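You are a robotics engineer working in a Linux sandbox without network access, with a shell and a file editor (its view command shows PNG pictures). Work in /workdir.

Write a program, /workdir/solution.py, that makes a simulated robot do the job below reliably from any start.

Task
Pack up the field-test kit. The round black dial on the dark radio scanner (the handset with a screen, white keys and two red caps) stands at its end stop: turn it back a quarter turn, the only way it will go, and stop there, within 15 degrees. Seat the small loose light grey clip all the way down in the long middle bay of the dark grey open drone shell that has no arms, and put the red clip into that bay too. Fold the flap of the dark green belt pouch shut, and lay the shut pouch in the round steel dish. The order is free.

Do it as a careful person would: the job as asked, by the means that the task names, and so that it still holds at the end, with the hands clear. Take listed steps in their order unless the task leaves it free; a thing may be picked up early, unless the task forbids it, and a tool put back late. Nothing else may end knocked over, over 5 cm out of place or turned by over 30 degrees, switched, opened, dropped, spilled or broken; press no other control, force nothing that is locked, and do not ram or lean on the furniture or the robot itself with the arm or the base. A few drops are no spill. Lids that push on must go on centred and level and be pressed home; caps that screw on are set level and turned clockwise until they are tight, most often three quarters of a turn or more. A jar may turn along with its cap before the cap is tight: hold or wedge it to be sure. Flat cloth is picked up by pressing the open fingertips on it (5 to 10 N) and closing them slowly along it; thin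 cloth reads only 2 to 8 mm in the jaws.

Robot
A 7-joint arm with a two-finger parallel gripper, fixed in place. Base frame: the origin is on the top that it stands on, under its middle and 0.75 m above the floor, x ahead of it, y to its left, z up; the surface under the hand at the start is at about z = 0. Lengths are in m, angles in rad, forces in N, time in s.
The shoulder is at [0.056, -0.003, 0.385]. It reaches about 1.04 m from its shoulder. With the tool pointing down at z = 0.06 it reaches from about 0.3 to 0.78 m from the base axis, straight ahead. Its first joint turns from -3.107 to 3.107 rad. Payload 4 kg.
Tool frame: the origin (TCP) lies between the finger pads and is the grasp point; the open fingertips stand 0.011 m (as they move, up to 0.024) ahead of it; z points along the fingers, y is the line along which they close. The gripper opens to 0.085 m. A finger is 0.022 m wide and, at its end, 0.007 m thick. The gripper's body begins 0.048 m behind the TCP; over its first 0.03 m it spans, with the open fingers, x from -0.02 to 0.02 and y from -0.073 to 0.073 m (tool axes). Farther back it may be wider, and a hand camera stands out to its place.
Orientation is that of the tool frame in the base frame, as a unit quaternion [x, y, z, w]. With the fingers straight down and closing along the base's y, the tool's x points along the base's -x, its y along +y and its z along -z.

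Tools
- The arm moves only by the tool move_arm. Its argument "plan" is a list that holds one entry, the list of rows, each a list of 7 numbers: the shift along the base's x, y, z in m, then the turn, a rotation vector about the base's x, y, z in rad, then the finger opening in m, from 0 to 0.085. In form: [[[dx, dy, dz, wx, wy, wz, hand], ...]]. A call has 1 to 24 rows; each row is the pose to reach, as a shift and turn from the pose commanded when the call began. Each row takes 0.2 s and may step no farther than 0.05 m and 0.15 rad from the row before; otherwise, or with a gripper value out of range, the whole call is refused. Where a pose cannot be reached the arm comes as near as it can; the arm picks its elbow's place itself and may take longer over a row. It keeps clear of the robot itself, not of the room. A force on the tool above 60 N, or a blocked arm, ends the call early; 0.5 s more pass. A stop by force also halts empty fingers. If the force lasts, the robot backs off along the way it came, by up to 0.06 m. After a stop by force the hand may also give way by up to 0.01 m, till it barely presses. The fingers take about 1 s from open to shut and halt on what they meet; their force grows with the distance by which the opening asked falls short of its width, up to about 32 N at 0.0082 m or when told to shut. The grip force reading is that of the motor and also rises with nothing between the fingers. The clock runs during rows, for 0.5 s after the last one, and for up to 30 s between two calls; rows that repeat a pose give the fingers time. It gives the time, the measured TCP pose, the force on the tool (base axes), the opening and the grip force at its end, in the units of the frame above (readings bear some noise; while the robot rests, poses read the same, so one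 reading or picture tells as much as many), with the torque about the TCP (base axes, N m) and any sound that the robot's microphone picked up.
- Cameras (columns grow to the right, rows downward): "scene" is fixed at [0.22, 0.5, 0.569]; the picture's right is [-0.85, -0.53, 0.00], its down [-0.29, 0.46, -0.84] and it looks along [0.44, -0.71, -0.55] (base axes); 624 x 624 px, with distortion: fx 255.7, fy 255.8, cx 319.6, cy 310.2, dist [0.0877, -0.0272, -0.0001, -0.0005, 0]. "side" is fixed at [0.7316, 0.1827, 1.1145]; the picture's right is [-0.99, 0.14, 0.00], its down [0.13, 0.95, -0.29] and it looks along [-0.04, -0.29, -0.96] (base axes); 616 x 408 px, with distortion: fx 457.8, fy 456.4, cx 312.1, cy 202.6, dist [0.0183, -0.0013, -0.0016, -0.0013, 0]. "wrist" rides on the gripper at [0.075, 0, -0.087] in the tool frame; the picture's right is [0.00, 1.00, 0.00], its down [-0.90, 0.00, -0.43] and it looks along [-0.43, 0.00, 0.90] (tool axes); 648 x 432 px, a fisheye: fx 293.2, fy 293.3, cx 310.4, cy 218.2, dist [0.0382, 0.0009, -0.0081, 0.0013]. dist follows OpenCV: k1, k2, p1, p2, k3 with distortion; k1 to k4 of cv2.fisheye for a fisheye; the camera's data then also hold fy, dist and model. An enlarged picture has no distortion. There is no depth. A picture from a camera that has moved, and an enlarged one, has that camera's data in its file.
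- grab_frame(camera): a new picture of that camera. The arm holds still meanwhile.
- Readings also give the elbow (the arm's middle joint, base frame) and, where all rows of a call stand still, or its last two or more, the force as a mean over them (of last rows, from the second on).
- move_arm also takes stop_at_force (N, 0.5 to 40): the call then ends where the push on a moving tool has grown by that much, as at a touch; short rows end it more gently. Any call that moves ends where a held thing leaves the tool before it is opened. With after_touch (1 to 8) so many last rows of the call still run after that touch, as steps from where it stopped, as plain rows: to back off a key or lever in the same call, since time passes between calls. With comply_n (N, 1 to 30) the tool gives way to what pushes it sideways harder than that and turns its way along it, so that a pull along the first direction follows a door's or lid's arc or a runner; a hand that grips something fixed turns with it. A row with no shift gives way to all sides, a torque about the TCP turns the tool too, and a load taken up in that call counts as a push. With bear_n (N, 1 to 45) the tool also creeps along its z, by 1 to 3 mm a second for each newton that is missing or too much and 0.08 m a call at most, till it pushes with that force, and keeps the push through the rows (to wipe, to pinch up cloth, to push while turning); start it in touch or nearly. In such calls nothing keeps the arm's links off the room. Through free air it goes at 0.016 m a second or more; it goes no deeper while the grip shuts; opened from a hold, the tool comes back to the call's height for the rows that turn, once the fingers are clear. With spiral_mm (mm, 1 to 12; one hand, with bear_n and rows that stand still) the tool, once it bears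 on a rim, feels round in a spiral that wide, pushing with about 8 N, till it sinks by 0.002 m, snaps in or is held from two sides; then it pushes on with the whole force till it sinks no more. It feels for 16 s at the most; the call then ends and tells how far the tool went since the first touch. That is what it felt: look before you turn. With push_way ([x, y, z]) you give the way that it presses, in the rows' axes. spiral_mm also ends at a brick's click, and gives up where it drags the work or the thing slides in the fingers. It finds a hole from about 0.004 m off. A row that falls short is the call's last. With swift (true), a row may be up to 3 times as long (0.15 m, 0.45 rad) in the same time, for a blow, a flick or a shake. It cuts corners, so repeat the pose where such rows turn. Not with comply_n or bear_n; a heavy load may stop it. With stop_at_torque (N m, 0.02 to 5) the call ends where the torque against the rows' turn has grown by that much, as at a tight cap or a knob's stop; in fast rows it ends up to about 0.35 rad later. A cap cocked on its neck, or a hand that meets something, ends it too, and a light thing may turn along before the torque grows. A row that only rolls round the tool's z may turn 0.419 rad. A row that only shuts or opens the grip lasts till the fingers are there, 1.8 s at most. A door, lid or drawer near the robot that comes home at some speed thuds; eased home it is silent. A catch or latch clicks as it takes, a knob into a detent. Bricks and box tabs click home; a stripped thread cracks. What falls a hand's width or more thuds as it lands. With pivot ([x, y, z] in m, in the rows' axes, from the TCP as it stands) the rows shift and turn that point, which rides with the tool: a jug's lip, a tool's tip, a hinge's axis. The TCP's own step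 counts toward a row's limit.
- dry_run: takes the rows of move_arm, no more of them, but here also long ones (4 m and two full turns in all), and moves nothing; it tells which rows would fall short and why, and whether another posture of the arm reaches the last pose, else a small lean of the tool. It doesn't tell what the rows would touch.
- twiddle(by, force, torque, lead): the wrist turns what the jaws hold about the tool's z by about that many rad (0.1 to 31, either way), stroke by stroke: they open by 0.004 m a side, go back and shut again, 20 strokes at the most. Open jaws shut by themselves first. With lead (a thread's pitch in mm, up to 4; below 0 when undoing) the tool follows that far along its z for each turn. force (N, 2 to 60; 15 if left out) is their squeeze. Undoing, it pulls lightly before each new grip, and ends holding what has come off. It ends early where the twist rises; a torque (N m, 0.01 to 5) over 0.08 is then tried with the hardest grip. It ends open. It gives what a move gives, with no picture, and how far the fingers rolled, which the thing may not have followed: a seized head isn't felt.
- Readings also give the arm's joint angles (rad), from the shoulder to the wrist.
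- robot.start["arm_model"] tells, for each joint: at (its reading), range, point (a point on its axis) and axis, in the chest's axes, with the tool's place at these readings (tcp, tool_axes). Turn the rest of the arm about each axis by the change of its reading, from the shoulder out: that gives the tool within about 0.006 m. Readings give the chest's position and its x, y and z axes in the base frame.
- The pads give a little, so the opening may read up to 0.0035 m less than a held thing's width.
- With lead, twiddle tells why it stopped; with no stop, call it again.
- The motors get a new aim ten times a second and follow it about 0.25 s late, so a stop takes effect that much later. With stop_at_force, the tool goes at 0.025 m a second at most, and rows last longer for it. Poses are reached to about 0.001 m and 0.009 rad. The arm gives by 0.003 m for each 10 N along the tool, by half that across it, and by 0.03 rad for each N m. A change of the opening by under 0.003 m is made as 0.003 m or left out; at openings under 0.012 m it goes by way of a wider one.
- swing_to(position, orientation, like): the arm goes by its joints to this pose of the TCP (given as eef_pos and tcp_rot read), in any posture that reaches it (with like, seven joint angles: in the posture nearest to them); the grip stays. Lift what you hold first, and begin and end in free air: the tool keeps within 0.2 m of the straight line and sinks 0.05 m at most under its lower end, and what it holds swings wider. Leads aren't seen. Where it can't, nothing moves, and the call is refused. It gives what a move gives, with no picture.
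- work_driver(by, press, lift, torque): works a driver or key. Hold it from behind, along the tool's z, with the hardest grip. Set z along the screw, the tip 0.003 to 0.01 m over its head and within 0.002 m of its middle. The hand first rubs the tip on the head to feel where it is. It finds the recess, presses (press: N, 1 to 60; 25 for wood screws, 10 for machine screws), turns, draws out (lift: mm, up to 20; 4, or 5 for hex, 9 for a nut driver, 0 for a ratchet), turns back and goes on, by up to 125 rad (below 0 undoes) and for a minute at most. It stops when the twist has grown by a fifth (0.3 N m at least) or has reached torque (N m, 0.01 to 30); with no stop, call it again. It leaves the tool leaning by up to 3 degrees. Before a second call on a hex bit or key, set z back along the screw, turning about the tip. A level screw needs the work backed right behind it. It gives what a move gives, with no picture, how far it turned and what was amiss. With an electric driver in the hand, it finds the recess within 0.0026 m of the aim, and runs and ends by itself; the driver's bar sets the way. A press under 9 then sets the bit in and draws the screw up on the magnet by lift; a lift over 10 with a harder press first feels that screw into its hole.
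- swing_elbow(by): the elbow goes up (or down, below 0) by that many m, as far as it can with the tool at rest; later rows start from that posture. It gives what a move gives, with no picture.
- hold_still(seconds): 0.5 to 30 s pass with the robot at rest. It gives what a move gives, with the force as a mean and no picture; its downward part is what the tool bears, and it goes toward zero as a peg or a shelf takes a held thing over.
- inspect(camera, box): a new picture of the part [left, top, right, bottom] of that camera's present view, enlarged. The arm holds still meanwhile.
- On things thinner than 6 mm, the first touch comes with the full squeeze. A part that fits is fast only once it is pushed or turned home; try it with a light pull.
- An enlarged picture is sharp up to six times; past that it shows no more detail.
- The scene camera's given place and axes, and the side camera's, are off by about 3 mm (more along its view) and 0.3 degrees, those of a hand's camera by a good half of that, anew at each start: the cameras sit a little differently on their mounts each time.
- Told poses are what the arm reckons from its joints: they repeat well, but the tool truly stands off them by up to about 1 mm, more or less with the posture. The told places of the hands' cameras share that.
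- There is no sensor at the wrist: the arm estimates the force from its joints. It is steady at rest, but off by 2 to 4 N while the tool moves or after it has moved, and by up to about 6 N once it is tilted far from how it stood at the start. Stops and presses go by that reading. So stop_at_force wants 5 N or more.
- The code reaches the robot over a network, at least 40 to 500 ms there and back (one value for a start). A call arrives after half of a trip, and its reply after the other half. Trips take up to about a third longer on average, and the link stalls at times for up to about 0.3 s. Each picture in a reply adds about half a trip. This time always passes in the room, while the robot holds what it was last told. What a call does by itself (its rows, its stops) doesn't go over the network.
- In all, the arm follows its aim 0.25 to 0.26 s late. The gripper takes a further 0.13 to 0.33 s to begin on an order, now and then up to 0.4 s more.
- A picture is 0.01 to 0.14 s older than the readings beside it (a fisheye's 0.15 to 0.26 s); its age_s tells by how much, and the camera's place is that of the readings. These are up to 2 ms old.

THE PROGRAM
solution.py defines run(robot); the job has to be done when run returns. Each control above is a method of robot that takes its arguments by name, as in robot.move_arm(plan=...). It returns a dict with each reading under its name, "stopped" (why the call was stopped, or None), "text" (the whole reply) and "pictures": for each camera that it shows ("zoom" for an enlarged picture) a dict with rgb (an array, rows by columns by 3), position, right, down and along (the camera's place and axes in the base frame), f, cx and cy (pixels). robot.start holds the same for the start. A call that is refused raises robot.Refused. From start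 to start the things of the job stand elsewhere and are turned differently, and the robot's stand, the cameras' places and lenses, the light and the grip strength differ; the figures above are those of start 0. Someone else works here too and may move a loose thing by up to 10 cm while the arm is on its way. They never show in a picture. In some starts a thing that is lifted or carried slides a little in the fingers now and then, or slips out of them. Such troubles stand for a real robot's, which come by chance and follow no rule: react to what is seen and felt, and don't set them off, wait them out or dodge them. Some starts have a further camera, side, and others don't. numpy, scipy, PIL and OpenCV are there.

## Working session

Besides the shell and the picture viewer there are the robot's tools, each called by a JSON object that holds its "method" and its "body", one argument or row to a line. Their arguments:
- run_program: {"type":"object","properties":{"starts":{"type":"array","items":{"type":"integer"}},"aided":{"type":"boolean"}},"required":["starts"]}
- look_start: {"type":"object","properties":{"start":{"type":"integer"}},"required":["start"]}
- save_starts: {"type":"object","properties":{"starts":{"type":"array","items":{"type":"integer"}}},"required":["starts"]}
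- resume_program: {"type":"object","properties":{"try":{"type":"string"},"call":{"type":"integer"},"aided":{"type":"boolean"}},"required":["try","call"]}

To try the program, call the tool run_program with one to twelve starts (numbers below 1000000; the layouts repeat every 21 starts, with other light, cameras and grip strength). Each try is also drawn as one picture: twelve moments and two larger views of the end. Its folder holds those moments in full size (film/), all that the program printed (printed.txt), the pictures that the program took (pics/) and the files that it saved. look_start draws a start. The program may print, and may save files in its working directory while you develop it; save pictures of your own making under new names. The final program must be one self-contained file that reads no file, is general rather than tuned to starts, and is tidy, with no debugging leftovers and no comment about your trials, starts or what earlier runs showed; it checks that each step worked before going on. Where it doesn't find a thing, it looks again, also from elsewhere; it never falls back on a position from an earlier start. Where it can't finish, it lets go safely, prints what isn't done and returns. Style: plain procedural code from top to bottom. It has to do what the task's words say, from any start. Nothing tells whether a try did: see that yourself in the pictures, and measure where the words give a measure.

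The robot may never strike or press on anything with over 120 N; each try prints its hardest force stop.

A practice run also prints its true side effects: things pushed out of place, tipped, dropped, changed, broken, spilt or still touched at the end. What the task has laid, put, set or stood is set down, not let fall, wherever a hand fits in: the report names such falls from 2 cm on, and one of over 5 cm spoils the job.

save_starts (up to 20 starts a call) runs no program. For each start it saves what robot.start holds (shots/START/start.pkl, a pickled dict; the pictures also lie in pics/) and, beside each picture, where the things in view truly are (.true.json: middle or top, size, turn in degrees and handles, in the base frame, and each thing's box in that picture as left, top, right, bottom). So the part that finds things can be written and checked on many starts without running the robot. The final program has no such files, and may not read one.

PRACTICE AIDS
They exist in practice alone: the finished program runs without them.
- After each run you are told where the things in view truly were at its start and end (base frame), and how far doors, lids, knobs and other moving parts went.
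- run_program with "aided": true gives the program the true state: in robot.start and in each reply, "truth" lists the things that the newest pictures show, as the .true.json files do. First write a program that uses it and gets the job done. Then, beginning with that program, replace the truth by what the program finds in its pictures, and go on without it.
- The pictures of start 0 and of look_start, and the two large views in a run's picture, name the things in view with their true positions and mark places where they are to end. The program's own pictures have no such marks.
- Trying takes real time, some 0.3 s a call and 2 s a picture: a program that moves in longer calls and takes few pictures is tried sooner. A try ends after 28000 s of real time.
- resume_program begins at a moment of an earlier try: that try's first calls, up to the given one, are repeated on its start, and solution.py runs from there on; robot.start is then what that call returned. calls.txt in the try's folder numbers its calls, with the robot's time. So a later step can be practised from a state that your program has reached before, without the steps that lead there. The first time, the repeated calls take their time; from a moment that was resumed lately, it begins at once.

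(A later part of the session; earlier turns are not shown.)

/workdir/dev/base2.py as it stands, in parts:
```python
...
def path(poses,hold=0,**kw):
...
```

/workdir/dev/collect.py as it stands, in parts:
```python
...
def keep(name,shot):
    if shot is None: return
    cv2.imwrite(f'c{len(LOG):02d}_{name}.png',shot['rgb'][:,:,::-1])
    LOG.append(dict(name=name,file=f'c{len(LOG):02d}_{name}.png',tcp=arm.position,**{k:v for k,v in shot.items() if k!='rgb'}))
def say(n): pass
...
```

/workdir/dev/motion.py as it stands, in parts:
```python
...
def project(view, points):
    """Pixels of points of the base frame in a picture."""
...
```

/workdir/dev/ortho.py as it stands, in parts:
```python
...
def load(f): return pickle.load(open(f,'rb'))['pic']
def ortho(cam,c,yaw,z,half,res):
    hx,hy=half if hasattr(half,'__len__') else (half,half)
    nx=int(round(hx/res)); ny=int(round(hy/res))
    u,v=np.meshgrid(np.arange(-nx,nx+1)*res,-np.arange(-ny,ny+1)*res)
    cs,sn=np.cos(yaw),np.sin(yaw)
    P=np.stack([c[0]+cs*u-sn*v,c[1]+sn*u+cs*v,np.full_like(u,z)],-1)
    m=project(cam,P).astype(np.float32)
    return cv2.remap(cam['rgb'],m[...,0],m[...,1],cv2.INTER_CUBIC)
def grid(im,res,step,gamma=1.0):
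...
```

{"method": "run_program", "body": {
  "starts": [3,7,9,13,16,20,11,6],
  "aided": true
}}

```text
start 3: the program ran to its end; ended at 38 s after 31 calls; force stops 0; side effects: none; picture: runs/011_start3/film.png
truly, at the start (base frame, m): scanner tuning dial middle [0.847, -0.235, 0.034], turned to 180.0 degrees (shut 0.0, open 180.0); grey printed clip middle [0.542, 0.114, 0.01], turned -173.0 degrees; spare shell bay top [0.647, -0.063, 0.002], turned -131.0 degrees; red printed clip middle [0.53, -0.018, 0.011], turned 62.0 degrees; pouch flap middle [0.537, -0.076, 0.019], turned to -0.0 degrees (shut 93.0, open 0.0); nylon belt pouch middle [0.529, -0.153, 0.016], turned 84.0 degrees; steel parts dish middle [1.032, -0.042, 0.021], turned 143.0 degrees; desktop computer middle [0.237, -0.473, 0.341], turned -178.0 degrees; computer power button middle [0.171, -0.435, 0.147], slid to -0.0 (shut 0.0, open 0.002); lid middle [0.493, -0.379, 0.099], turned 155.0 degrees; pocket notebook middle [0.459, -0.399, 0.072], turned -178.0 degrees; monitor riser middle [0.237, -0.453, 0.069], turned -178.0 degrees; earbud case lid middle [0.21, -0.405, 0.066], turned to -0.0 degrees (shut 0.0, open 110.0); earbud case middle [0.188, -0.406, 0.066], turned -178.0 degrees; f five key middle [0.333, -0.307, 0.01], slid to -0.0 (shut 0.0, open 0.001); f four key middle [0.359, -0.306, 0.01], slid to -0.0 (shut 0.0, open 0.001)
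truly, at the end (base frame, m): scanner tuning dial middle [0.847, -0.235, 0.034], turned to 180.0 degrees (shut 0.0, open 180.0); grey printed clip middle [0.542, 0.114, 0.01], turned -173.0 degrees; spare shell bay top [0.647, -0.063, 0.002], turned -131.0 degrees; red printed clip middle [0.53, -0.018, 0.011], turned 62.0 degrees; pouch flap middle [0.537, -0.076, 0.019], turned to -0.0 degrees (shut 93.0, open 0.0); nylon belt pouch middle [0.529, -0.153, 0.016], turned 84.0 degrees; steel parts dish middle [1.032, -0.042, 0.021], turned 143.0 degrees; printer spares bag middle [0.769, -0.101, 0.012], turned -64.0 degrees; dust cap middle [0.843, -0.186, 0.017], turned -136.0 degrees; dust cap middle [0.856, -0.199, 0.017], turned -136.0 degrees; small screwdriver middle [0.676, -0.016, 0.005], turned 167.0 degrees; radio scanner middle [0.807, -0.238, 0.013], turned -136.0 degrees; felt marker middle [0.764, -0.198, 0.006], turned -34.0 degrees; printed socket block middle [0.665, -0.048, 0.017], turned 180.0 degrees; spare drone shell middle [0.64, -0.072, 0.016], turned 180.0 degrees; plastic spatula middle [0.672, 0.072, 0.011], turned 1.0 degrees
truly, parts that move: scanner tuning dial turns from 0 (shut) to 180 (open) degrees: 180 at the start, 180 to 180 on the way, 180 at the end; pouch flap turns from 93 (shut) to 0 (open) degrees: -0 at the start, -0 to -0 on the way, -0 at the end; computer power button slides from 0 (shut) to 2 (open) mm: -0 at the start, -0 to -0 on the way, -0 at the end; earbud case lid turns from 0 (shut) to 110 (open) degrees: -0 at the start, -0 to -0 on the way, -0 at the end; f five key slides from 0 (shut) to 1 (open) mm: -0 at the start, -0 to -0 on the way, -0 at the end; f four key slides from 0 (shut) to 1 (open) mm: -0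 at the start, -0 to -0 on the way, -0 at the end; left control key slides from 0 (shut) to 1 (open) mm: -0 at the start, -0 to -0 on the way, -0 at the end; function key slides from 0 (shut) to 1 (open) mm: -0 at the start, -0 to -0 on the way, -0 at the end

start 7: the program ran to its end; ended at 53 s after 31 calls; force stops 0; side effects: none; picture: runs/011_start7/film.png
truly, at the start (base frame, m): scanner tuning dial middle [0.797, -0.235, 0.034], turned to 180.0 degrees (shut 0.0, open 180.0); grey printed clip middle [0.504, -0.056, 0.01], turned -101.0 degrees; spare shell bay top [0.597, -0.063, 0.002], turned -131.0 degrees; red printed clip middle [0.46, 0.118, 0.011], turned 29.0 degrees; pouch flap middle [0.482, -0.087, 0.019], turned to -0.0 degrees (shut 93.0, open 0.0); nylon belt pouch middle [0.474, -0.163, 0.016], turned 84.0 degrees; steel parts dish middle [0.96, -0.099, 0.021], turned -142.0 degrees; plastic spatula middle [0.622, 0.072, 0.011], turned 1.0 degrees
truly, at the end (base frame, m): scanner tuning dial middle [0.797, -0.235, 0.034], turned to 180.0 degrees (shut 0.0, open 180.0); grey printed clip middle [0.504, -0.056, 0.01], turned -101.0 degrees; spare shell bay top [0.597, -0.063, 0.002], turned -131.0 degrees; red printed clip middle [0.46, 0.118, 0.011], turned 29.0 degrees; pouch flap middle [0.482, -0.087, 0.019], turned to -0.0 degrees (shut 93.0, open 0.0); nylon belt pouch middle [0.474, -0.163, 0.016], turned 84.0 degrees; steel parts dish middle [0.96, -0.099, 0.021], turned -142.0 degrees; dust cap middle [0.793, -0.186, 0.017], turned -136.0 degrees; dust cap middle [0.806, -0.199, 0.017], turned -136.0 degrees; printer spares bag middle [0.719, -0.101, 0.012], turned -64.0 degrees; radio scanner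 middle [0.757, -0.238, 0.013], turned -136.0 degrees; felt marker middle [0.714, -0.198, 0.006], turned -34.0 degrees; long failed arm print middle [0.908, -0.335, 0.006], turned -155.0 degrees; small screwdriver middle [0.626, -0.016, 0.005], turned 167.0 degrees; aerial plug middle [0.715, -0.307, 0.01], turned -136.0 degrees; printed socket block middle [0.615, -0.048, 0.017], turned 180.0 degrees
truly, parts that move: scanner tuning dial turns from 0 (shut) to 180 (open) degrees: 180 at the start, 180 to 180 on the way, 180 at the end; pouch flap turns from 93 (shut) to 0 (open) degrees: -0 at the start, -0 to -0 on the way, -0 at the end; left control key slides from 0 (shut) to 1 (open) mm: -0 at the start, -0 to -0 on the way, -0 at the end; function key slides from 0 (shut) to 1 (open) mm: -0 at the start, -0 to -0 on the way, -0 at the end; left shift key slides from 0 (shut) to 1 (open) mm: -0 at the start, -0 to -0 on the way, -0 at the end; left alt key slides from 0 (shut) to 1 (open) mm: -0 at the start, -0 to -0 on the way, -0 at the end; caps lock key slides from 0 (shut) to 1 (open) mm: -0 at the start, -0 to -0 on the way, -0 at the end; pipe key slides from 0 (shut) to 1 (open) mm: -0 at the start, -0 to -0 on the way, -0 at the end

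start 9: the program ran to its end; ended at 48 s after 31 calls; force stops 0; side effects: none; picture: runs/011_start9/film.png
truly, at the start (base frame, m): scanner tuning dial middle [0.847, -0.235, 0.034], turned to 180.0 degrees (shut 0.0, open 180.0); grey printed clip middle [0.542, -0.111, 0.01], turned 135.0 degrees; spare shell bay top [0.647, -0.063, 0.002], turned -131.0 degrees; red printed clip middle [0.497, 0.007, 0.011], turned 22.0 degrees; pouch flap middle [0.527, -0.282, 0.019], turned to -0.0 degrees (shut 93.0, open 0.0); nylon belt pouch middle [0.529, -0.205, 0.016], turned -91.0 degrees; steel parts dish middle [0.974, 0.039, 0.021], turned -154.0 degrees; lid middle [0.493, -0.379, 0.099], turned 155.0 degrees; pocket notebook middle [0.459, -0.399, 0.072], turned -178.0 degrees; flux bottle middle [0.493, -0.379, 0.052], turned 155.0 degrees; tab key middle [0.439, -0.264, 0.008], slid to -0.0 (shut 0.0, open 0.001); backtick key middle [0.445, -0.282, 0.009], slid to -0.0 (shut 0.0, open 0.001); caps lock key middle [0.436, -0.246, 0.007], slid to -0.0 (shut 0.0, open 0.001); left shift key middle [0.44, -0.228, 0.006], slid to -0.0 (shut 0.0, open 0.001); escape key middle [0.445, -0.303, 0.01], slid to -0.0 (shut 0.0, open 0.001); one key middle [0.426, -0.283, 0.009], slid to -0.0 (shut 0.0, open 0.001)
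truly, at the end (base frame, m): scanner tuning dial middle [0.847, -0.235, 0.034], turned to 180.0 degrees (shut 0.0, open 180.0); grey printed clip middle [0.542, -0.111, 0.01], turned 135.0 degrees; spare shell bay top [0.647, -0.063, 0.002], turned -131.0 degrees; red printed clip middle [0.497, 0.007, 0.011], turned 22.0 degrees; pouch flap middle [0.527, -0.282, 0.019], turned to -0.0 degrees (shut 93.0, open 0.0); nylon belt pouch middle [0.529, -0.205, 0.016], turned -91.0 degrees; steel parts dish middle [0.974, 0.039, 0.021], turned -154.0 degrees; printer spares bag middle [0.769, -0.101, 0.012], turned -64.0 degrees; small screwdriver middle [0.676, -0.016, 0.005], turned 167.0 degrees; printed socket block middle [0.665, -0.048, 0.017], turned 180.0 degrees; plastic spatula middle [0.672, 0.072, 0.011], turned 1.0 degrees; felt marker middle [0.764, -0.198, 0.006], turned -34.0 degrees; spare drone shell middle [0.64, -0.072, 0.016], turned 180.0 degrees; radio scanner middle [0.807, -0.238, 0.013], turned -136.0 degrees; jumper wire bag middle [0.653, -0.167, 0.001], turned 180.0 degrees; handwritten note middle [0.698, -0.217, 0.001], its own corners [[0.794, -0.155, 0.001], [0.696, -0.103, 0.0], [0.603, -0.28, 0.002], [0.7, -0.332, 0.001]], 100% lying open
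truly, parts that move: scanner tuning dial turns from 0 (shut) to 180 (open) degrees: 180 at the start, 180 to 180 on the way, 180 at the end; pouch flap turns from 93 (shut) to 0 (open) degrees: -0 at the start, -0 to -0 on the way, -0 at the end; tab key slides from 0 (shut) to 1 (open) mm: -0 at the start, -0 to -0 on the way, -0 at the end; backtick key slides from 0 (shut) to 1 (open) mm: -0 at the start, -0 to -0 on the way, -0 at the end; caps lock key slides from 0 (shut) to 1 (open) mm: -0 at the start, -0 to -0 on the way, -0 at the end; left shift key slides from 0 (shut) to 1 (open) mm: -0 at the start, -0 to -0 on the way, -0 at the end; escape key slides from 0 (shut) to 1 (open) mm: -0 at the start, -0 to -0 on the way, -0 at the end; one key slides from 0 (shut) to 1 (open) mm: -0 at the start, -0 to -0 on the way, -0 at the end

start 13: the program ran to its end; ended at 53 s after 38 calls; force stops 0; side effects: none; picture: runs/011_start13/film.png
truly, at the start (base frame, m): scanner tuning dial middle [0.433, -0.764, 0.034], turned to 180.0 degrees (shut 0.0, open 180.0); grey printed clip middle [0.365, -0.396, 0.01], turned 46.0 degrees; spare shell bay top [0.413, -0.502, 0.002], turned -176.0 degrees; red printed clip middle [0.322, -0.42, 0.011], turned 56.0 degrees; pouch flap middle [0.229, -0.602, 0.019], turned to 0.1 degrees (shut 93.0, open 0.0); nylon belt pouch middle [0.231, -0.525, 0.016], turned -91.0 degrees; steel parts dish middle [0.709, -0.696, 0.021], turned -165.0 degrees; vented cover middle [0.213, -0.24, 0.046], turned 135.0 degrees; drone frame middle [0.228, -0.249, 0.03], turned 135.0 degrees; spare drone shell middle [0.402, -0.503, 0.016], turned 135.0 degrees; left control key middle [0.161, -0.458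, 0.005], slid to -0.0 (shut 0.0, open 0.001); function key middle [0.142, -0.441, 0.005], slid to -0.0 (shut 0.0, open 0.001); printed socket block middle [0.437, -0.504, 0.017], turned 135.0 degrees; left alt key middle [0.123, -0.423, 0.005], slid to -0.0 (shut 0.0, open 0.001); left shift key middle [0.15, -0.473, 0.006], slid to -0.0 (shut 0.0, open 0.001); pipe key middle [0.135, -0.458, 0.006], slid to -0.0 (shut 0.0, open 0.001)
truly, at the end (base frame, m): scanner tuning dial middle [0.433, -0.764, 0.034], turned to 180.0 degrees (shut 0.0, open 180.0); grey printed clip middle [0.365, -0.396, 0.01], turned 46.0 degrees; spare shell bay top [0.413, -0.502, 0.002], turned -176.0 degrees; red printed clip middle [0.322, -0.42, 0.011], turned 56.0 degrees; pouch flap middle [0.229, -0.602, 0.019], turned to 0.1 degrees (shut 93.0, open 0.0); nylon belt pouch middle [0.231, -0.525, 0.016], turned -91.0 degrees; steel parts dish middle [0.709, -0.696, 0.021], turned -165.0 degrees; printer spares bag middle [0.473, -0.615, 0.012], turned -109.0 degrees; dust cap middle [0.465, -0.728, 0.017], turned 179.0 degrees; small screwdriver middle [0.467, -0.489, 0.005], turned 122.0 degrees; dust cap middle [0.464, -0.746, 0.017], turned 179.0 degrees; printed socket block middle [0.437, -0.504, 0.017], turned 135.0 degrees; plastic spatula middle [0.526, -0.424, 0.011], turned -44.0 degrees; felt marker middle [0.4, -0.68, 0.006], turned -79.0 degrees; radio scanner middle [0.403, -0.738, 0.013], turned 179.0 degrees; spare drone shell middle [0.402, -0.503, 0.016], turned 135.0 degrees
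truly, parts that move: scanner tuning dial turns from 0 (shut) to 180 (open) degrees: 180 at the start, 180 to 180 on the way, 180 at the end; pouch flap turns from 93 (shut) to 0 (open) degrees: 0.1 at the start, 0.1 to 0.1 on the way, 0.1 at the end; left control key slides from 0 (shut) to 1 (open) mm: -0 at the start, -0 to -0 on the way, -0 at the end; function key slides from 0 (shut) to 1 (open) mm: -0 at the start, -0 to -0 on the way, -0 at the end; left alt key slides from 0 (shut) to 1 (open) mm: -0 at the start, -0 to -0 on the way, -0 at the end; left shift key slides from 0 (shut) to 1 (open) mm: -0 at the start, -0 to -0 on the way, -0 at the end; pipe key slides from 0 (shut) to 1 (open) mm: -0 at the start, -0 to -0 on the way, -0 at the end; caps lock key slides from 0 (shut) to 1 (open) mm: -0 at the start, -0 to -0 on the way, -0 at the end

start 16: the program ran to its end; ended at 54 s after 31 calls; force stops 0; side effects: none; picture: runs/011_start16/film.png
truly, at the start (base frame, m): scanner tuning dial middle [0.847, -0.235, 0.034], turned to 180.0 degrees (shut 0.0, open 180.0); grey printed clip middle [0.495, 0.078, 0.01], turned -118.0 degrees; spare shell bay top [0.647, -0.063, 0.002], turned -131.0 degrees; red printed clip middle [0.535, -0.228, 0.011], turned 180.0 degrees; pouch flap middle [0.615, -0.173, 0.019], turned to -0.0 degrees (shut 93.0, open 0.0); nylon belt pouch middle [0.538, -0.177, 0.016], turned 3.0 degrees; steel parts dish middle [1.009, 0.068, 0.021], turned -167.0 degrees; spare drone shell middle [0.64, -0.072, 0.016], turned 180.0 degrees; jumper wire bag middle [0.653, -0.167, 0.001], turned 180.0 degrees; printed socket block middle [0.665, -0.048, 0.017], turned 180.0 degrees; shim bag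 middle [0.615, -0.244, 0.001], turned 180.0 degrees; handwritten note middle [0.698, -0.217, 0.001], its own corners [[0.794, -0.155, 0.001], [0.696, -0.103, 0.0], [0.603, -0.28, 0.002], [0.7, -0.332, 0.001]], 100% lying open; left control key middle [0.437, -0.21, 0.005], slid to -0.0 (shut 0.0, open 0.001); left shift key middle [0.44, -0.228, 0.006], slid to -0.0 (shut 0.0, open 0.001); lid middle [0.493, -0.379, 0.099], turned 155.0 degrees; small screwdriver middle [0.676, -0.016, 0.005], turned 167.0 degrees
truly, at the end (base frame, m): scanner tuning dial middle [0.847, -0.235, 0.034], turned to 180.0 degrees (shut 0.0, open 180.0); grey printed clip middle [0.495, 0.078, 0.01], turned -118.0 degrees; spare shell bay top [0.647, -0.063, 0.002], turned -131.0 degrees; red printed clip middle [0.535, -0.228, 0.011], turned 180.0 degrees; pouch flap middle [0.615, -0.173, 0.019], turned to -0.0 degrees (shut 93.0, open 0.0); nylon belt pouch middle [0.538, -0.177, 0.016], turned 3.0 degrees; steel parts dish middle [1.009, 0.068, 0.021], turned -167.0 degrees; printer spares bag middle [0.769, -0.101, 0.012], turned -64.0 degrees; small screwdriver middle [0.676, -0.016, 0.005], turned 167.0 degrees; dust cap middle [0.843, -0.186, 0.017], turned -136.0 degrees; plastic spatula middle [0.672, 0.072, 0.011], turned 1.0 degrees; printed socket block middle [0.665, -0.048, 0.017], turned 180.0 degrees; dust cap middle [0.856, -0.199, 0.017], turned -136.0 degrees; scanner sweep button middle [0.826, -0.208, 0.029], slid to -0.0 (shut 0.0, open 0.001); spare drone shell middle [0.64, -0.072, 0.016], turned 180.0 degrees; felt marker middle [0.764, -0.198, 0.006], turned -34.0 degrees
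truly, parts that move: scanner tuning dial turns from 0 (shut) to 180 (open) degrees: 180 at the start, 180 to 180 on the way, 180 at the end; pouch flap turns from 93 (shut) to 0 (open) degrees: -0 at the start, -0 to -0 on the way, -0 at the end; left control key slides from 0 (shut) to 1 (open) mm: -0 at the start, -0 to -0 on the way, -0 at the end; left shift key slides from 0 (shut) to 1 (open) mm: -0 at the start, -0 to -0 on the way, -0 at the end; function key slides from 0 (shut) to 1 (open) mm: -0 at the start, -0 to -0 on the way, -0 at the end; left alt key slides from 0 (shut) to 1 (open) mm: -0 at the start, -0 to -0 on the way, -0 at the end; caps lock key slides from 0 (shut) to 1 (open) mm: -0 at the start, -0 to -0 on the way, -0 at the end; tab key slides from 0 (shut) to 1 (open) mm: -0 at the start, -0 to -0 on the way, -0 at the end

start 20: the program ran to its end; ended at 41 s after 38 calls; force stops 0; side effects: none; picture: runs/011_start20/film.png
truly, at the start (base frame, m): scanner tuning dial middle [0.433, -0.764, 0.034], turned to 180.0 degrees (shut 0.0, open 180.0); grey printed clip middle [0.381, -0.353, 0.01], turned -56.0 degrees; spare shell bay top [0.413, -0.502, 0.002], turned -176.0 degrees; red printed clip middle [0.323, -0.438, 0.011], turned -9.0 degrees; pouch flap middle [0.192, -0.593, 0.019], turned to 0.3 degrees (shut 93.0, open 0.0); nylon belt pouch middle [0.238, -0.531, 0.016], turned -127.0 degrees; steel parts dish middle [0.57, -0.817, 0.021], turned -41.0 degrees; spare drone shell middle [0.402, -0.503, 0.016], turned 135.0 degrees; printed socket block middle [0.437, -0.504, 0.017], turned 135.0 degrees; jumper wire bag middle [0.344, -0.58, 0.001], turned 135.0 degrees; left control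 key middle [0.161, -0.458, 0.005], slid to -0.0 (shut 0.0, open 0.001); left shift key middle [0.15, -0.473, 0.006], slid to -0.0 (shut 0.0, open 0.001); vented cover middle [0.213, -0.24, 0.046], turned 135.0 degrees; function key middle [0.142, -0.441, 0.005], slid to -0.0 (shut 0.0, open 0.001); small screwdriver middle [0.467, -0.489, 0.005], turned 122.0 degrees; pipe key middle [0.135, -0.458, 0.006], slid to -0.0 (shut 0.0, open 0.001)
truly, at the end (base frame, m): scanner tuning dial middle [0.433, -0.764, 0.034], turned to 180.0 degrees (shut 0.0, open 180.0); grey printed clip middle [0.381, -0.353, 0.01], turned -56.0 degrees; spare shell bay top [0.413, -0.502, 0.002], turned -176.0 degrees; red printed clip middle [0.323, -0.438, 0.011], turned -9.0 degrees; pouch flap middle [0.192, -0.593, 0.019], turned to 0.3 degrees (shut 93.0, open 0.0); nylon belt pouch middle [0.238, -0.531, 0.016], turned -127.0 degrees; steel parts dish middle [0.57, -0.817, 0.021], turned -41.0 degrees; scanner level up button middle [0.447, -0.723, 0.029], slid to -0.0 (shut 0.0, open 0.001); scanner hold button middle [0.437, -0.714, 0.029], slid to -0.0 (shut 0.0, open 0.001); scanner power button middle [0.437, -0.723, 0.029], slid to -0.0 (shut 0.0, open 0.001); scanner sweep button middle [0.437, -0.731, 0.029], slid to -0.0 (shut 0.0, open 0.001); dust cap middle [0.465, -0.728, 0.017], turned 179.0 degrees; dust cap middle [0.464, -0.746, 0.017], turned 179.0 degrees; scanner level down button middle [0.427, -0.722, 0.029], slid to -0.0 (shut 0.0, open 0.001); radio scanner middle [0.403, -0.738, 0.013], turned 179.0 degrees; printer spares bag middle [0.473, -0.615, 0.012], turned -109.0 degrees
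truly, parts that move: scanner tuning dial turns from 0 (shut) to 180 (open) degrees: 180 at the start, 180 to 180 on the way, 180 at the end; pouch flap turns from 93 (shut) to 0 (open) degrees: 0.3 at the start, 0.3 to 0.3 on the way, 0.3 at the end; left control key slides from 0 (shut) to 1 (open) mm: -0 at the start, -0 to -0 on the way, -0 at the end; left shift key slides from 0 (shut) to 1 (open) mm: -0 at the start, -0 to -0 on the way, -0 at the end; function key slides from 0 (shut) to 1 (open) mm: -0 at the start, -0 to -0 on the way, -0 at the end; pipe key slides from 0 (shut) to 1 (open) mm: -0 at the start, -0 to -0 on the way, -0 at the end; left alt key slides from 0 (shut) to 1 (open) mm: -0 at the start, -0 to -0 on the way, -0 at the end; caps lock key slides from 0 (shut) to 1 (open) mm: -0 at the start, -0 to -0 on the way, -0 at the end

start 11: the program ran to its end; ended at 43 s after 31 calls; force stops 0; side effects: none; picture: runs/011_start11/film.png
truly, at the start (base frame, m): scanner tuning dial middle [0.797, -0.235, 0.034], turned to 180.0 degrees (shut 0.0, open 180.0); grey printed clip middle [0.447, 0.119, 0.01], turned -161.0 degrees; spare shell bay top [0.597, -0.063, 0.002], turned -131.0 degrees; red printed clip middle [0.455, -0.006, 0.011], turned -53.0 degrees; pouch flap middle [0.447, -0.173, 0.019], turned to -0.0 degrees (shut 93.0, open 0.0); nylon belt pouch middle [0.459, -0.097, 0.016], turned -99.0 degrees; steel parts dish middle [0.925, 0.032, 0.021], turned -24.0 degrees; plastic spatula middle [0.622, 0.072, 0.011], turned 1.0 degrees; small screwdriver middle [0.626, -0.016, 0.005], turned 167.0 degrees; printed socket block middle [0.615, -0.048, 0.017], turned 180.0 degrees; spare drone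 shell middle [0.59, -0.072, 0.016], turned 180.0 degrees; printer spares bag middle [0.719, -0.101, 0.012], turned -64.0 degrees; vented cover middle [0.271, -0.019, 0.046], turned 180.0 degrees; jumper wire bag middle [0.603, -0.167, 0.001], turned 180.0 degrees; drone frame middle [0.287, -0.015, 0.03], turned 180.0 degrees; handwritten note middle [0.648, -0.217, 0.001], its own corners [[0.744, -0.155, 0.001], [0.646, -0.103, 0.0], [0.553, -0.28, 0.002], [0.65, -0.332, 0.001]], 100% lying open
truly, at the end (base frame, m): scanner tuning dial middle [0.797, -0.235, 0.034], turned to 180.0 degrees (shut 0.0, open 180.0); grey printed clip middle [0.447, 0.119, 0.01], turned -161.0 degrees; spare shell bay top [0.597, -0.063, 0.002], turned -131.0 degrees; red printed clip middle [0.455, -0.006, 0.011], turned -53.0 degrees; pouch flap middle [0.447, -0.173, 0.019], turned to -0.0 degrees (shut 93.0, open 0.0); nylon belt pouch middle [0.459, -0.097, 0.016], turned -99.0 degrees; steel parts dish middle [0.925, 0.032, 0.021], turned -24.0 degrees; printer spares bag middle [0.719, -0.101, 0.012], turned -64.0 degrees; marker cap middle [0.743, -0.154, 0.006], turned -34.0 degrees; dust cap middle [0.793, -0.186, 0.017], turned -136.0 degrees; dust cap middle [0.806, -0.199, 0.017], turned -136.0 degrees; small screwdriver middle [0.626, -0.016, 0.005], turned 167.0 degrees; printed socket block middle [0.615, -0.048, 0.017], turned 180.0 degrees; plastic spatula middle [0.622, 0.072, 0.011], turned 1.0 degrees; radio scanner middle [0.757, -0.238, 0.013], turned -136.0 degrees; felt marker middle [0.714, -0.198, 0.006], turned -34.0 degrees
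truly, parts that move: scanner tuning dial turns from 0 (shut) to 180 (open) degrees: 180 at the start, 180 to 180 on the way, 180 at the end; pouch flap turns from 93 (shut) to 0 (open) degrees: -0 at the start, -0 to -0 on the way, -0 at the end; left control key slides from 0 (shut) to 1 (open) mm: -0 at the start, -0 to -0 on the way, -0 at the end; function key slides from 0 (shut) to 1 (open) mm: -0 at the start, -0 to -0 on the way, -0 at the end; left alt key slides from 0 (shut) to 1 (open) mm: -0 at the start, -0 to -0 on the way, -0 at the end; left shift key slides from 0 (shut) to 1 (open) mm: -0 at the start, -0 to -0 on the way, -0 at the end; pipe key slides from 0 (shut) to 1 (open) mm: -0 at the start, -0 to -0 on the way, -0 at the end; caps lock key slides from 0 (shut) to 1 (open) mm: -0 at the start, -0 to -0 on the way, -0 at the end

start 6: the program ran to its end; ended at 39 s after 31 calls; force stops 0; side effects: none; picture: runs/011_start6/film.png
truly, at the start (base frame, m): scanner tuning dial middle [0.897, -0.234, 0.034], turned to 180.0 degrees (shut 0.0, open 180.0); grey printed clip middle [0.562, 0.104, 0.01], turned 148.0 degrees; spare shell bay top [0.697, -0.063, 0.002], turned -131.0 degrees; red printed clip middle [0.573, -0.026, 0.011], turned 78.0 degrees; pouch flap middle [0.572, -0.218, 0.019], turned to -0.0 degrees (shut 93.0, open 0.0); nylon belt pouch middle [0.636, -0.176, 0.016], turned -146.0 degrees; steel parts dish middle [1.005, -0.009, 0.021], turned 101.0 degrees; desktop computer middle [0.288, -0.473, 0.341], turned -178.0 degrees; computer power button middle [0.221, -0.435, 0.147], slid to -0.0 (shut 0.0, open 0.002); earbud case lid middle [0.26, -0.405, 0.066], turned to -0.0 degrees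 (shut 0.0, open 110.0); monitor riser middle [0.287, -0.453, 0.069], turned -178.0 degrees; earbud case middle [0.238, -0.405, 0.066], turned -178.0 degrees; gift card middle [0.148, -0.419, 0.072], turned -85.0 degrees; flight controller box middle [0.159, -0.438, 0.064], turned -178.0 degrees; rainbow paint tube middle [0.133, -0.379, 0.063], turned 170.0 degrees; f eleven key middle [0.265, -0.312, 0.01], slid to -0.0 (shut 0.0, open 0.001)
truly, at the end (base frame, m): scanner tuning dial middle [0.897, -0.234, 0.034], turned to 180.0 degrees (shut 0.0, open 180.0); grey printed clip middle [0.562, 0.104, 0.01], turned 148.0 degrees; spare shell bay top [0.697, -0.063, 0.002], turned -131.0 degrees; red printed clip middle [0.573, -0.026, 0.011], turned 78.0 degrees; pouch flap middle [0.572, -0.218, 0.019], turned to -0.0 degrees (shut 93.0, open 0.0); nylon belt pouch middle [0.636, -0.176, 0.016], turned -146.0 degrees; steel parts dish middle [1.005, -0.009, 0.021], turned 101.0 degrees; printer spares bag middle [0.819, -0.1, 0.012], turned -64.0 degrees; small screwdriver middle [0.726, -0.015, 0.005], turned 167.0 degrees; dust cap middle [0.893, -0.186, 0.017], turned -136.0 degrees; scanner level up button middle [0.877, -0.195, 0.029], slid to -0.0 (shut 0.0, open 0.001); scanner hold button middle [0.864, -0.196, 0.029], slid to -0.0 (shut 0.0, open 0.001); printed socket block middle [0.715, -0.048, 0.017], turned 180.0 degrees; scanner power button middle [0.87, -0.202, 0.029], slid to -0.0 (shut 0.0, open 0.001); dust cap middle [0.906, -0.199, 0.017], turned -136.0 degrees; scanner sweep button middle [0.876, -0.208, 0.029], slid to -0.0 (shut 0.0, open 0.001)
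truly, parts that move: scanner tuning dial turns from 0 (shut) to 180 (open) degrees: 180 at the start, 180 to 180 on the way, 180 at the end; pouch flap turns from 93 (shut) to 0 (open) degrees: -0 at the start, -0 to -0 on the way, -0 at the end; computer power button slides from 0 (shut) to 2 (open) mm: -0 at the start, -0 to -0 on the way, -0 at the end; earbud case lid turns from 0 (shut) to 110 (open) degrees: -0 at the start, -0 to -0 on the way, -0 at the end; f eleven key slides from 0 (shut) to 1 (open) mm: -0 at the start, -0 to -0 on the way, -0 at the end; left control key slides from 0 (shut) to 1 (open) mm: -0 at the start, -0 to -0 on the way, -0 at the end; function key slides from 0 (shut) to 1 (open) mm: -0 at the start, -0 to -0 on the way, -0 at the end; left alt key slides from 0 (shut) to 1 (open) mm: -0 at the start, -0 to -0 on the way, -0 at the end
```

```bash
cd /workdir && cat > dev/data.py <<'E'
import pickle, glob, cv2, numpy as np
RUNS=['010_start0']+[f'011_start{s}' for s in (3,6,7,9,11,13,16,20)]
def load_run(r):
    LOG,TR=pickle.load(open(f'/workdir/runs/{r}/log.pkl','rb'))
    for l in LOG: l['rgb']=cv2.imread(f'/workdir/runs/{r}/'+l['file'])[:,:,::-1].copy()
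    return LOG,TR
def shots(LOG,n): return [l for l in LOG if l['name']==n]
def ctr(t): return np.array(t.get('centre',t.get('top')))
def tile(ims,n):
    H=max(i.shape[0] for i in ims); W=max(i.shape[1] for i in ims)
    R=(len(ims)+n-1)//n
    M=np.zeros((R*H,n*W,3),np.uint8)
    for k,i in enumerate(ims):
        if i.ndim==2: i=np.dstack([i]*3)
        M[(k//n)*H:(k//n)*H+i.shape[0],(k%n)*W:(k%n)*W+i.shape[1]]=i
    return M
E
python3 - <<'E'
import sys; sys.path.insert(0,'dev')
from data import *; from motion import *
ims=[]
for r in RUNS:
    LOG,TR=load_run(r)
    S=shots(LOG,'survey1') or shots(LOG,'survey0')
    b=np.arctan2(S[0]['position'][1],S[0]['position'][0]-.06)
    res=0.0014
    u,v=np.meshgrid(np.arange(0.3,1.1,res),-np.arange(-0.3,0.38,res)*-1)
    v=v[::-1]
    P=np.dstack([0.06+u*np.cos(b)-v*np.sin(b),u*np.sin(b)+v*np.cos(b),0*u+0.025])
    M=np.zeros(u.shape+(3,),np.uint8); best=np.zeros(u.shape)
    for s in S:
        m=project(s,P).astype(np.float32); h,w=s['rgb'].shape[:2]
        d=np.minimum(np.minimum(m[...,0],w-m[...,0]),np.minimum(m[...,1],h-m[...,1]))
        im=cv2.remap(cv2.GaussianBlur(s['rgb'],(0,0),1),m[...,0],m[...,1],cv2.INTER_LINEAR)
        k=d>best; M[k]=im[k]; best[k]=d[k]
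    M=M[:,:,::-1].copy(); cv2.putText(M,r,(5,20),0,0.6,(0,255,255),2); ims.append(M)
cv2.imwrite('dev/m1.png',tile(ims,3))
E
```

```text
(no output)
```

View /workdir/dev/m1.png

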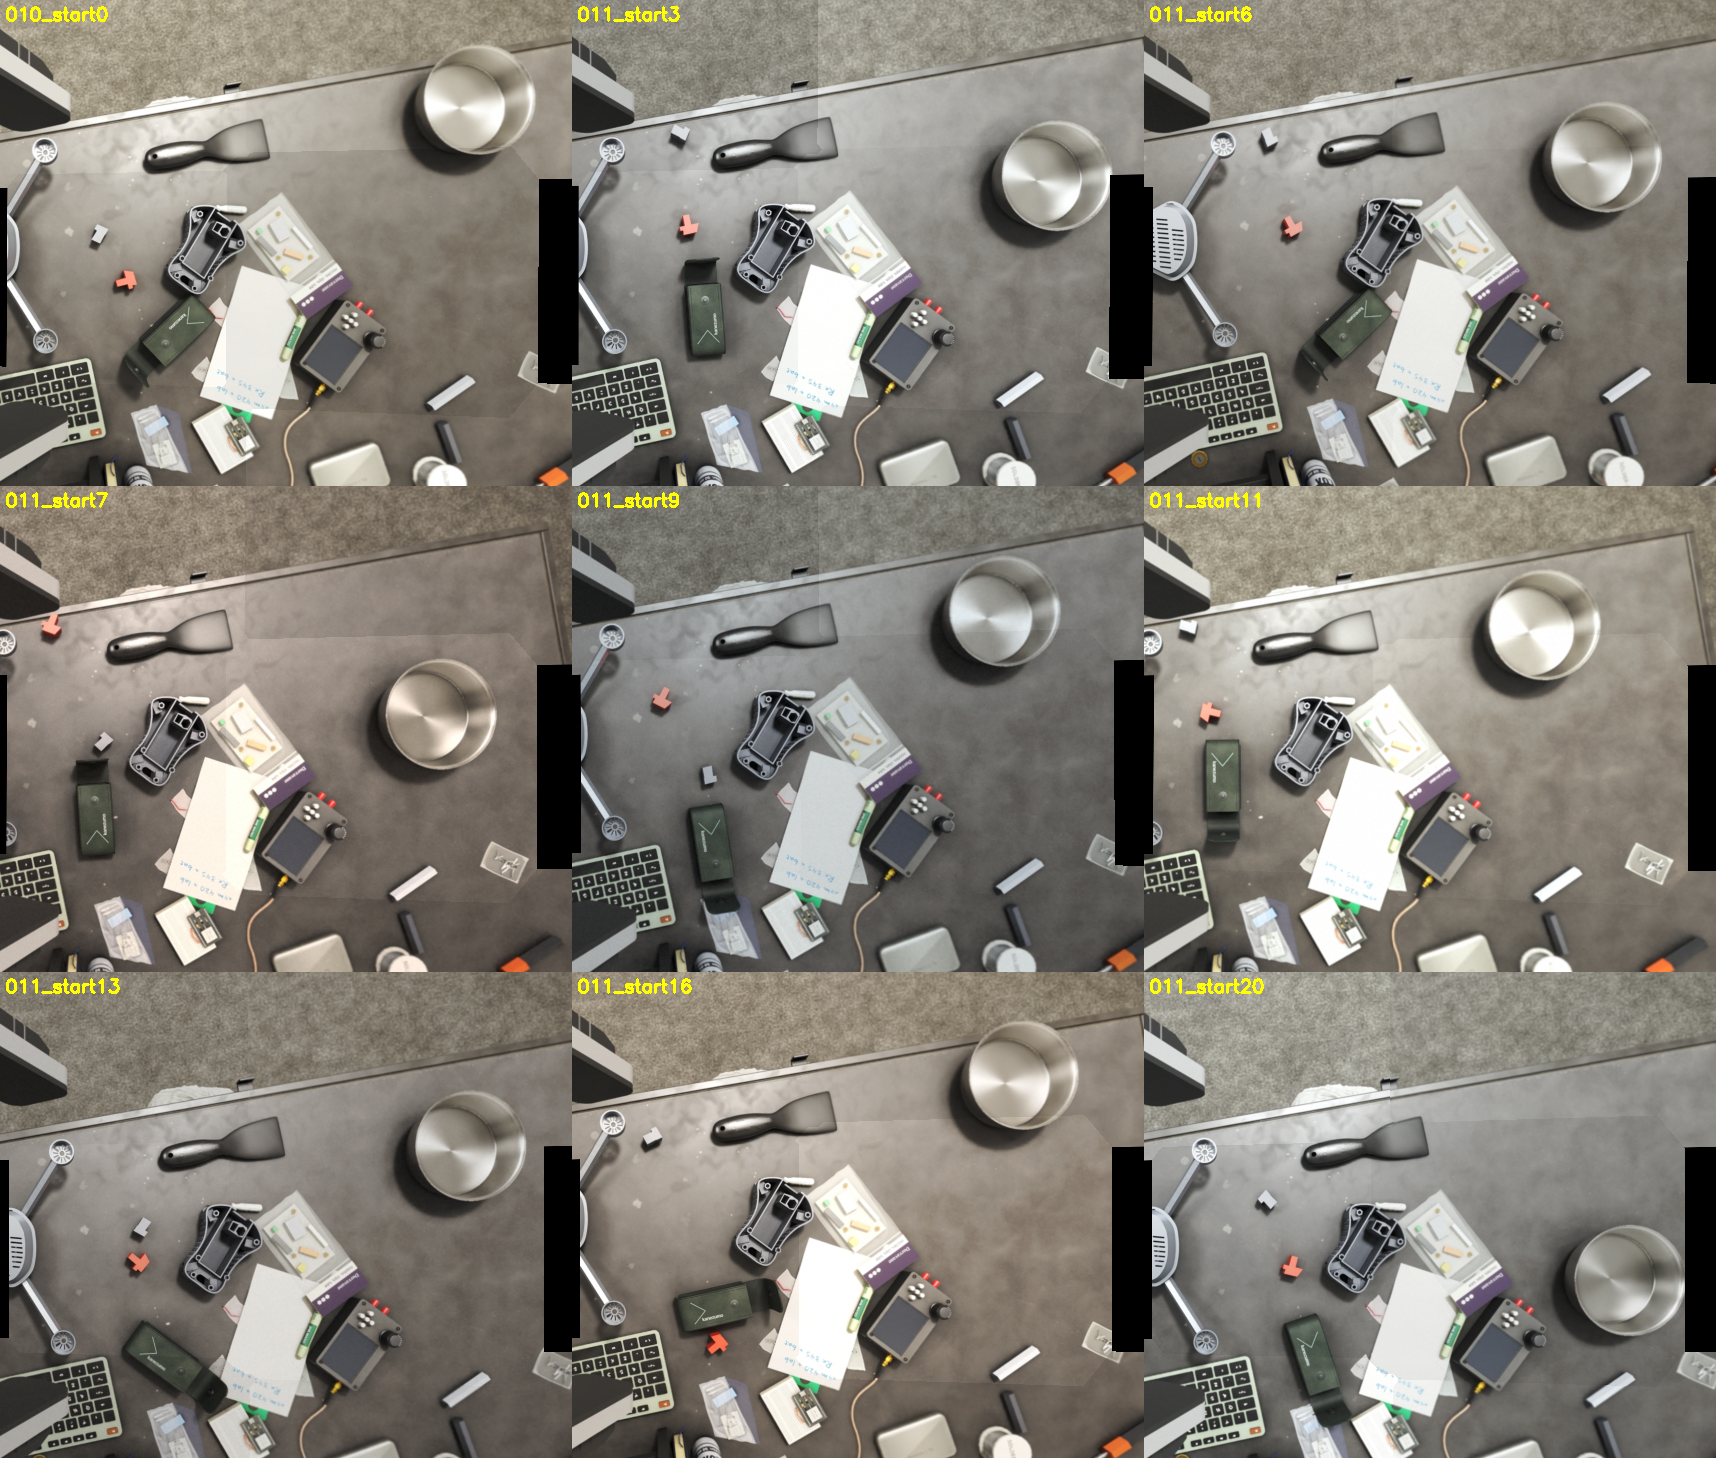

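```bash
cd /workdir && python3 - <<'E'
import sys; sys.path.insert(0,'dev')
from data import *; from ortho import ortho,grid,load
ims=[]
for r in ['010_start0','011_start9','011_start7']:
    LOG,TR=load_run(r); t=TR['scanner tuning dial']
    ims.append(grid(ortho(shots(LOG,'dial')[0],ctr(t),np.radians(-136),0.042,0.016,0.00006),0.00006,0.002,0.7))
for r in ['010_start0','011_start9','011_start7']:
    LOG,TR=load_run(r); t=TR['steel parts dish']
    ims.append(grid(ortho(shots(LOG,'dish')[0],ctr(t),np.radians(t['yaw']),0.042,0.085,0.00032),0.00032,0.01,1.3))
import pickle
for f in ['11','21','22']:
    d=pickle.load(open(f'runs/007_start0/{f}_p.pkl','rb')); c=d['pic']
    T={t['name']:t for t in d['r']['truth']}; t=T.get('nylon belt pouch'); print(f,t)
    if t: ims.append(grid(ortho(c,ctr(t),np.radians(t['yaw']),t['foot_top_z'][0]+0.031,(0.064,0.04),0.00024),0.00024,0.01,0.6))
cv2.imwrite('dev/m1.png',tile(ims,3))
E
```

```text
11 {'name': 'nylon belt pouch', 'centre': [0.582, -0.183, 0.016], 'size': [0.099, 0.048, 0.033], 'yaw': -147.0, 'tilt': 0, 'foot_top_z': [0.0, 0.033]}
21 {'name': 'nylon belt pouch', 'centre': [1.041, 0.068, 0.03], 'size': [0.099, 0.048, 0.033], 'yaw': -176.0, 'tilt': 0, 'foot_top_z': [0.014, 0.047]}
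22 {'name': 'nylon belt pouch', 'centre': [1.041, 0.068, 0.03], 'size': [0.099, 0.048, 0.033], 'yaw': -176.0, 'tilt': 0, 'foot_top_z': [0.014, 0.047]}
```

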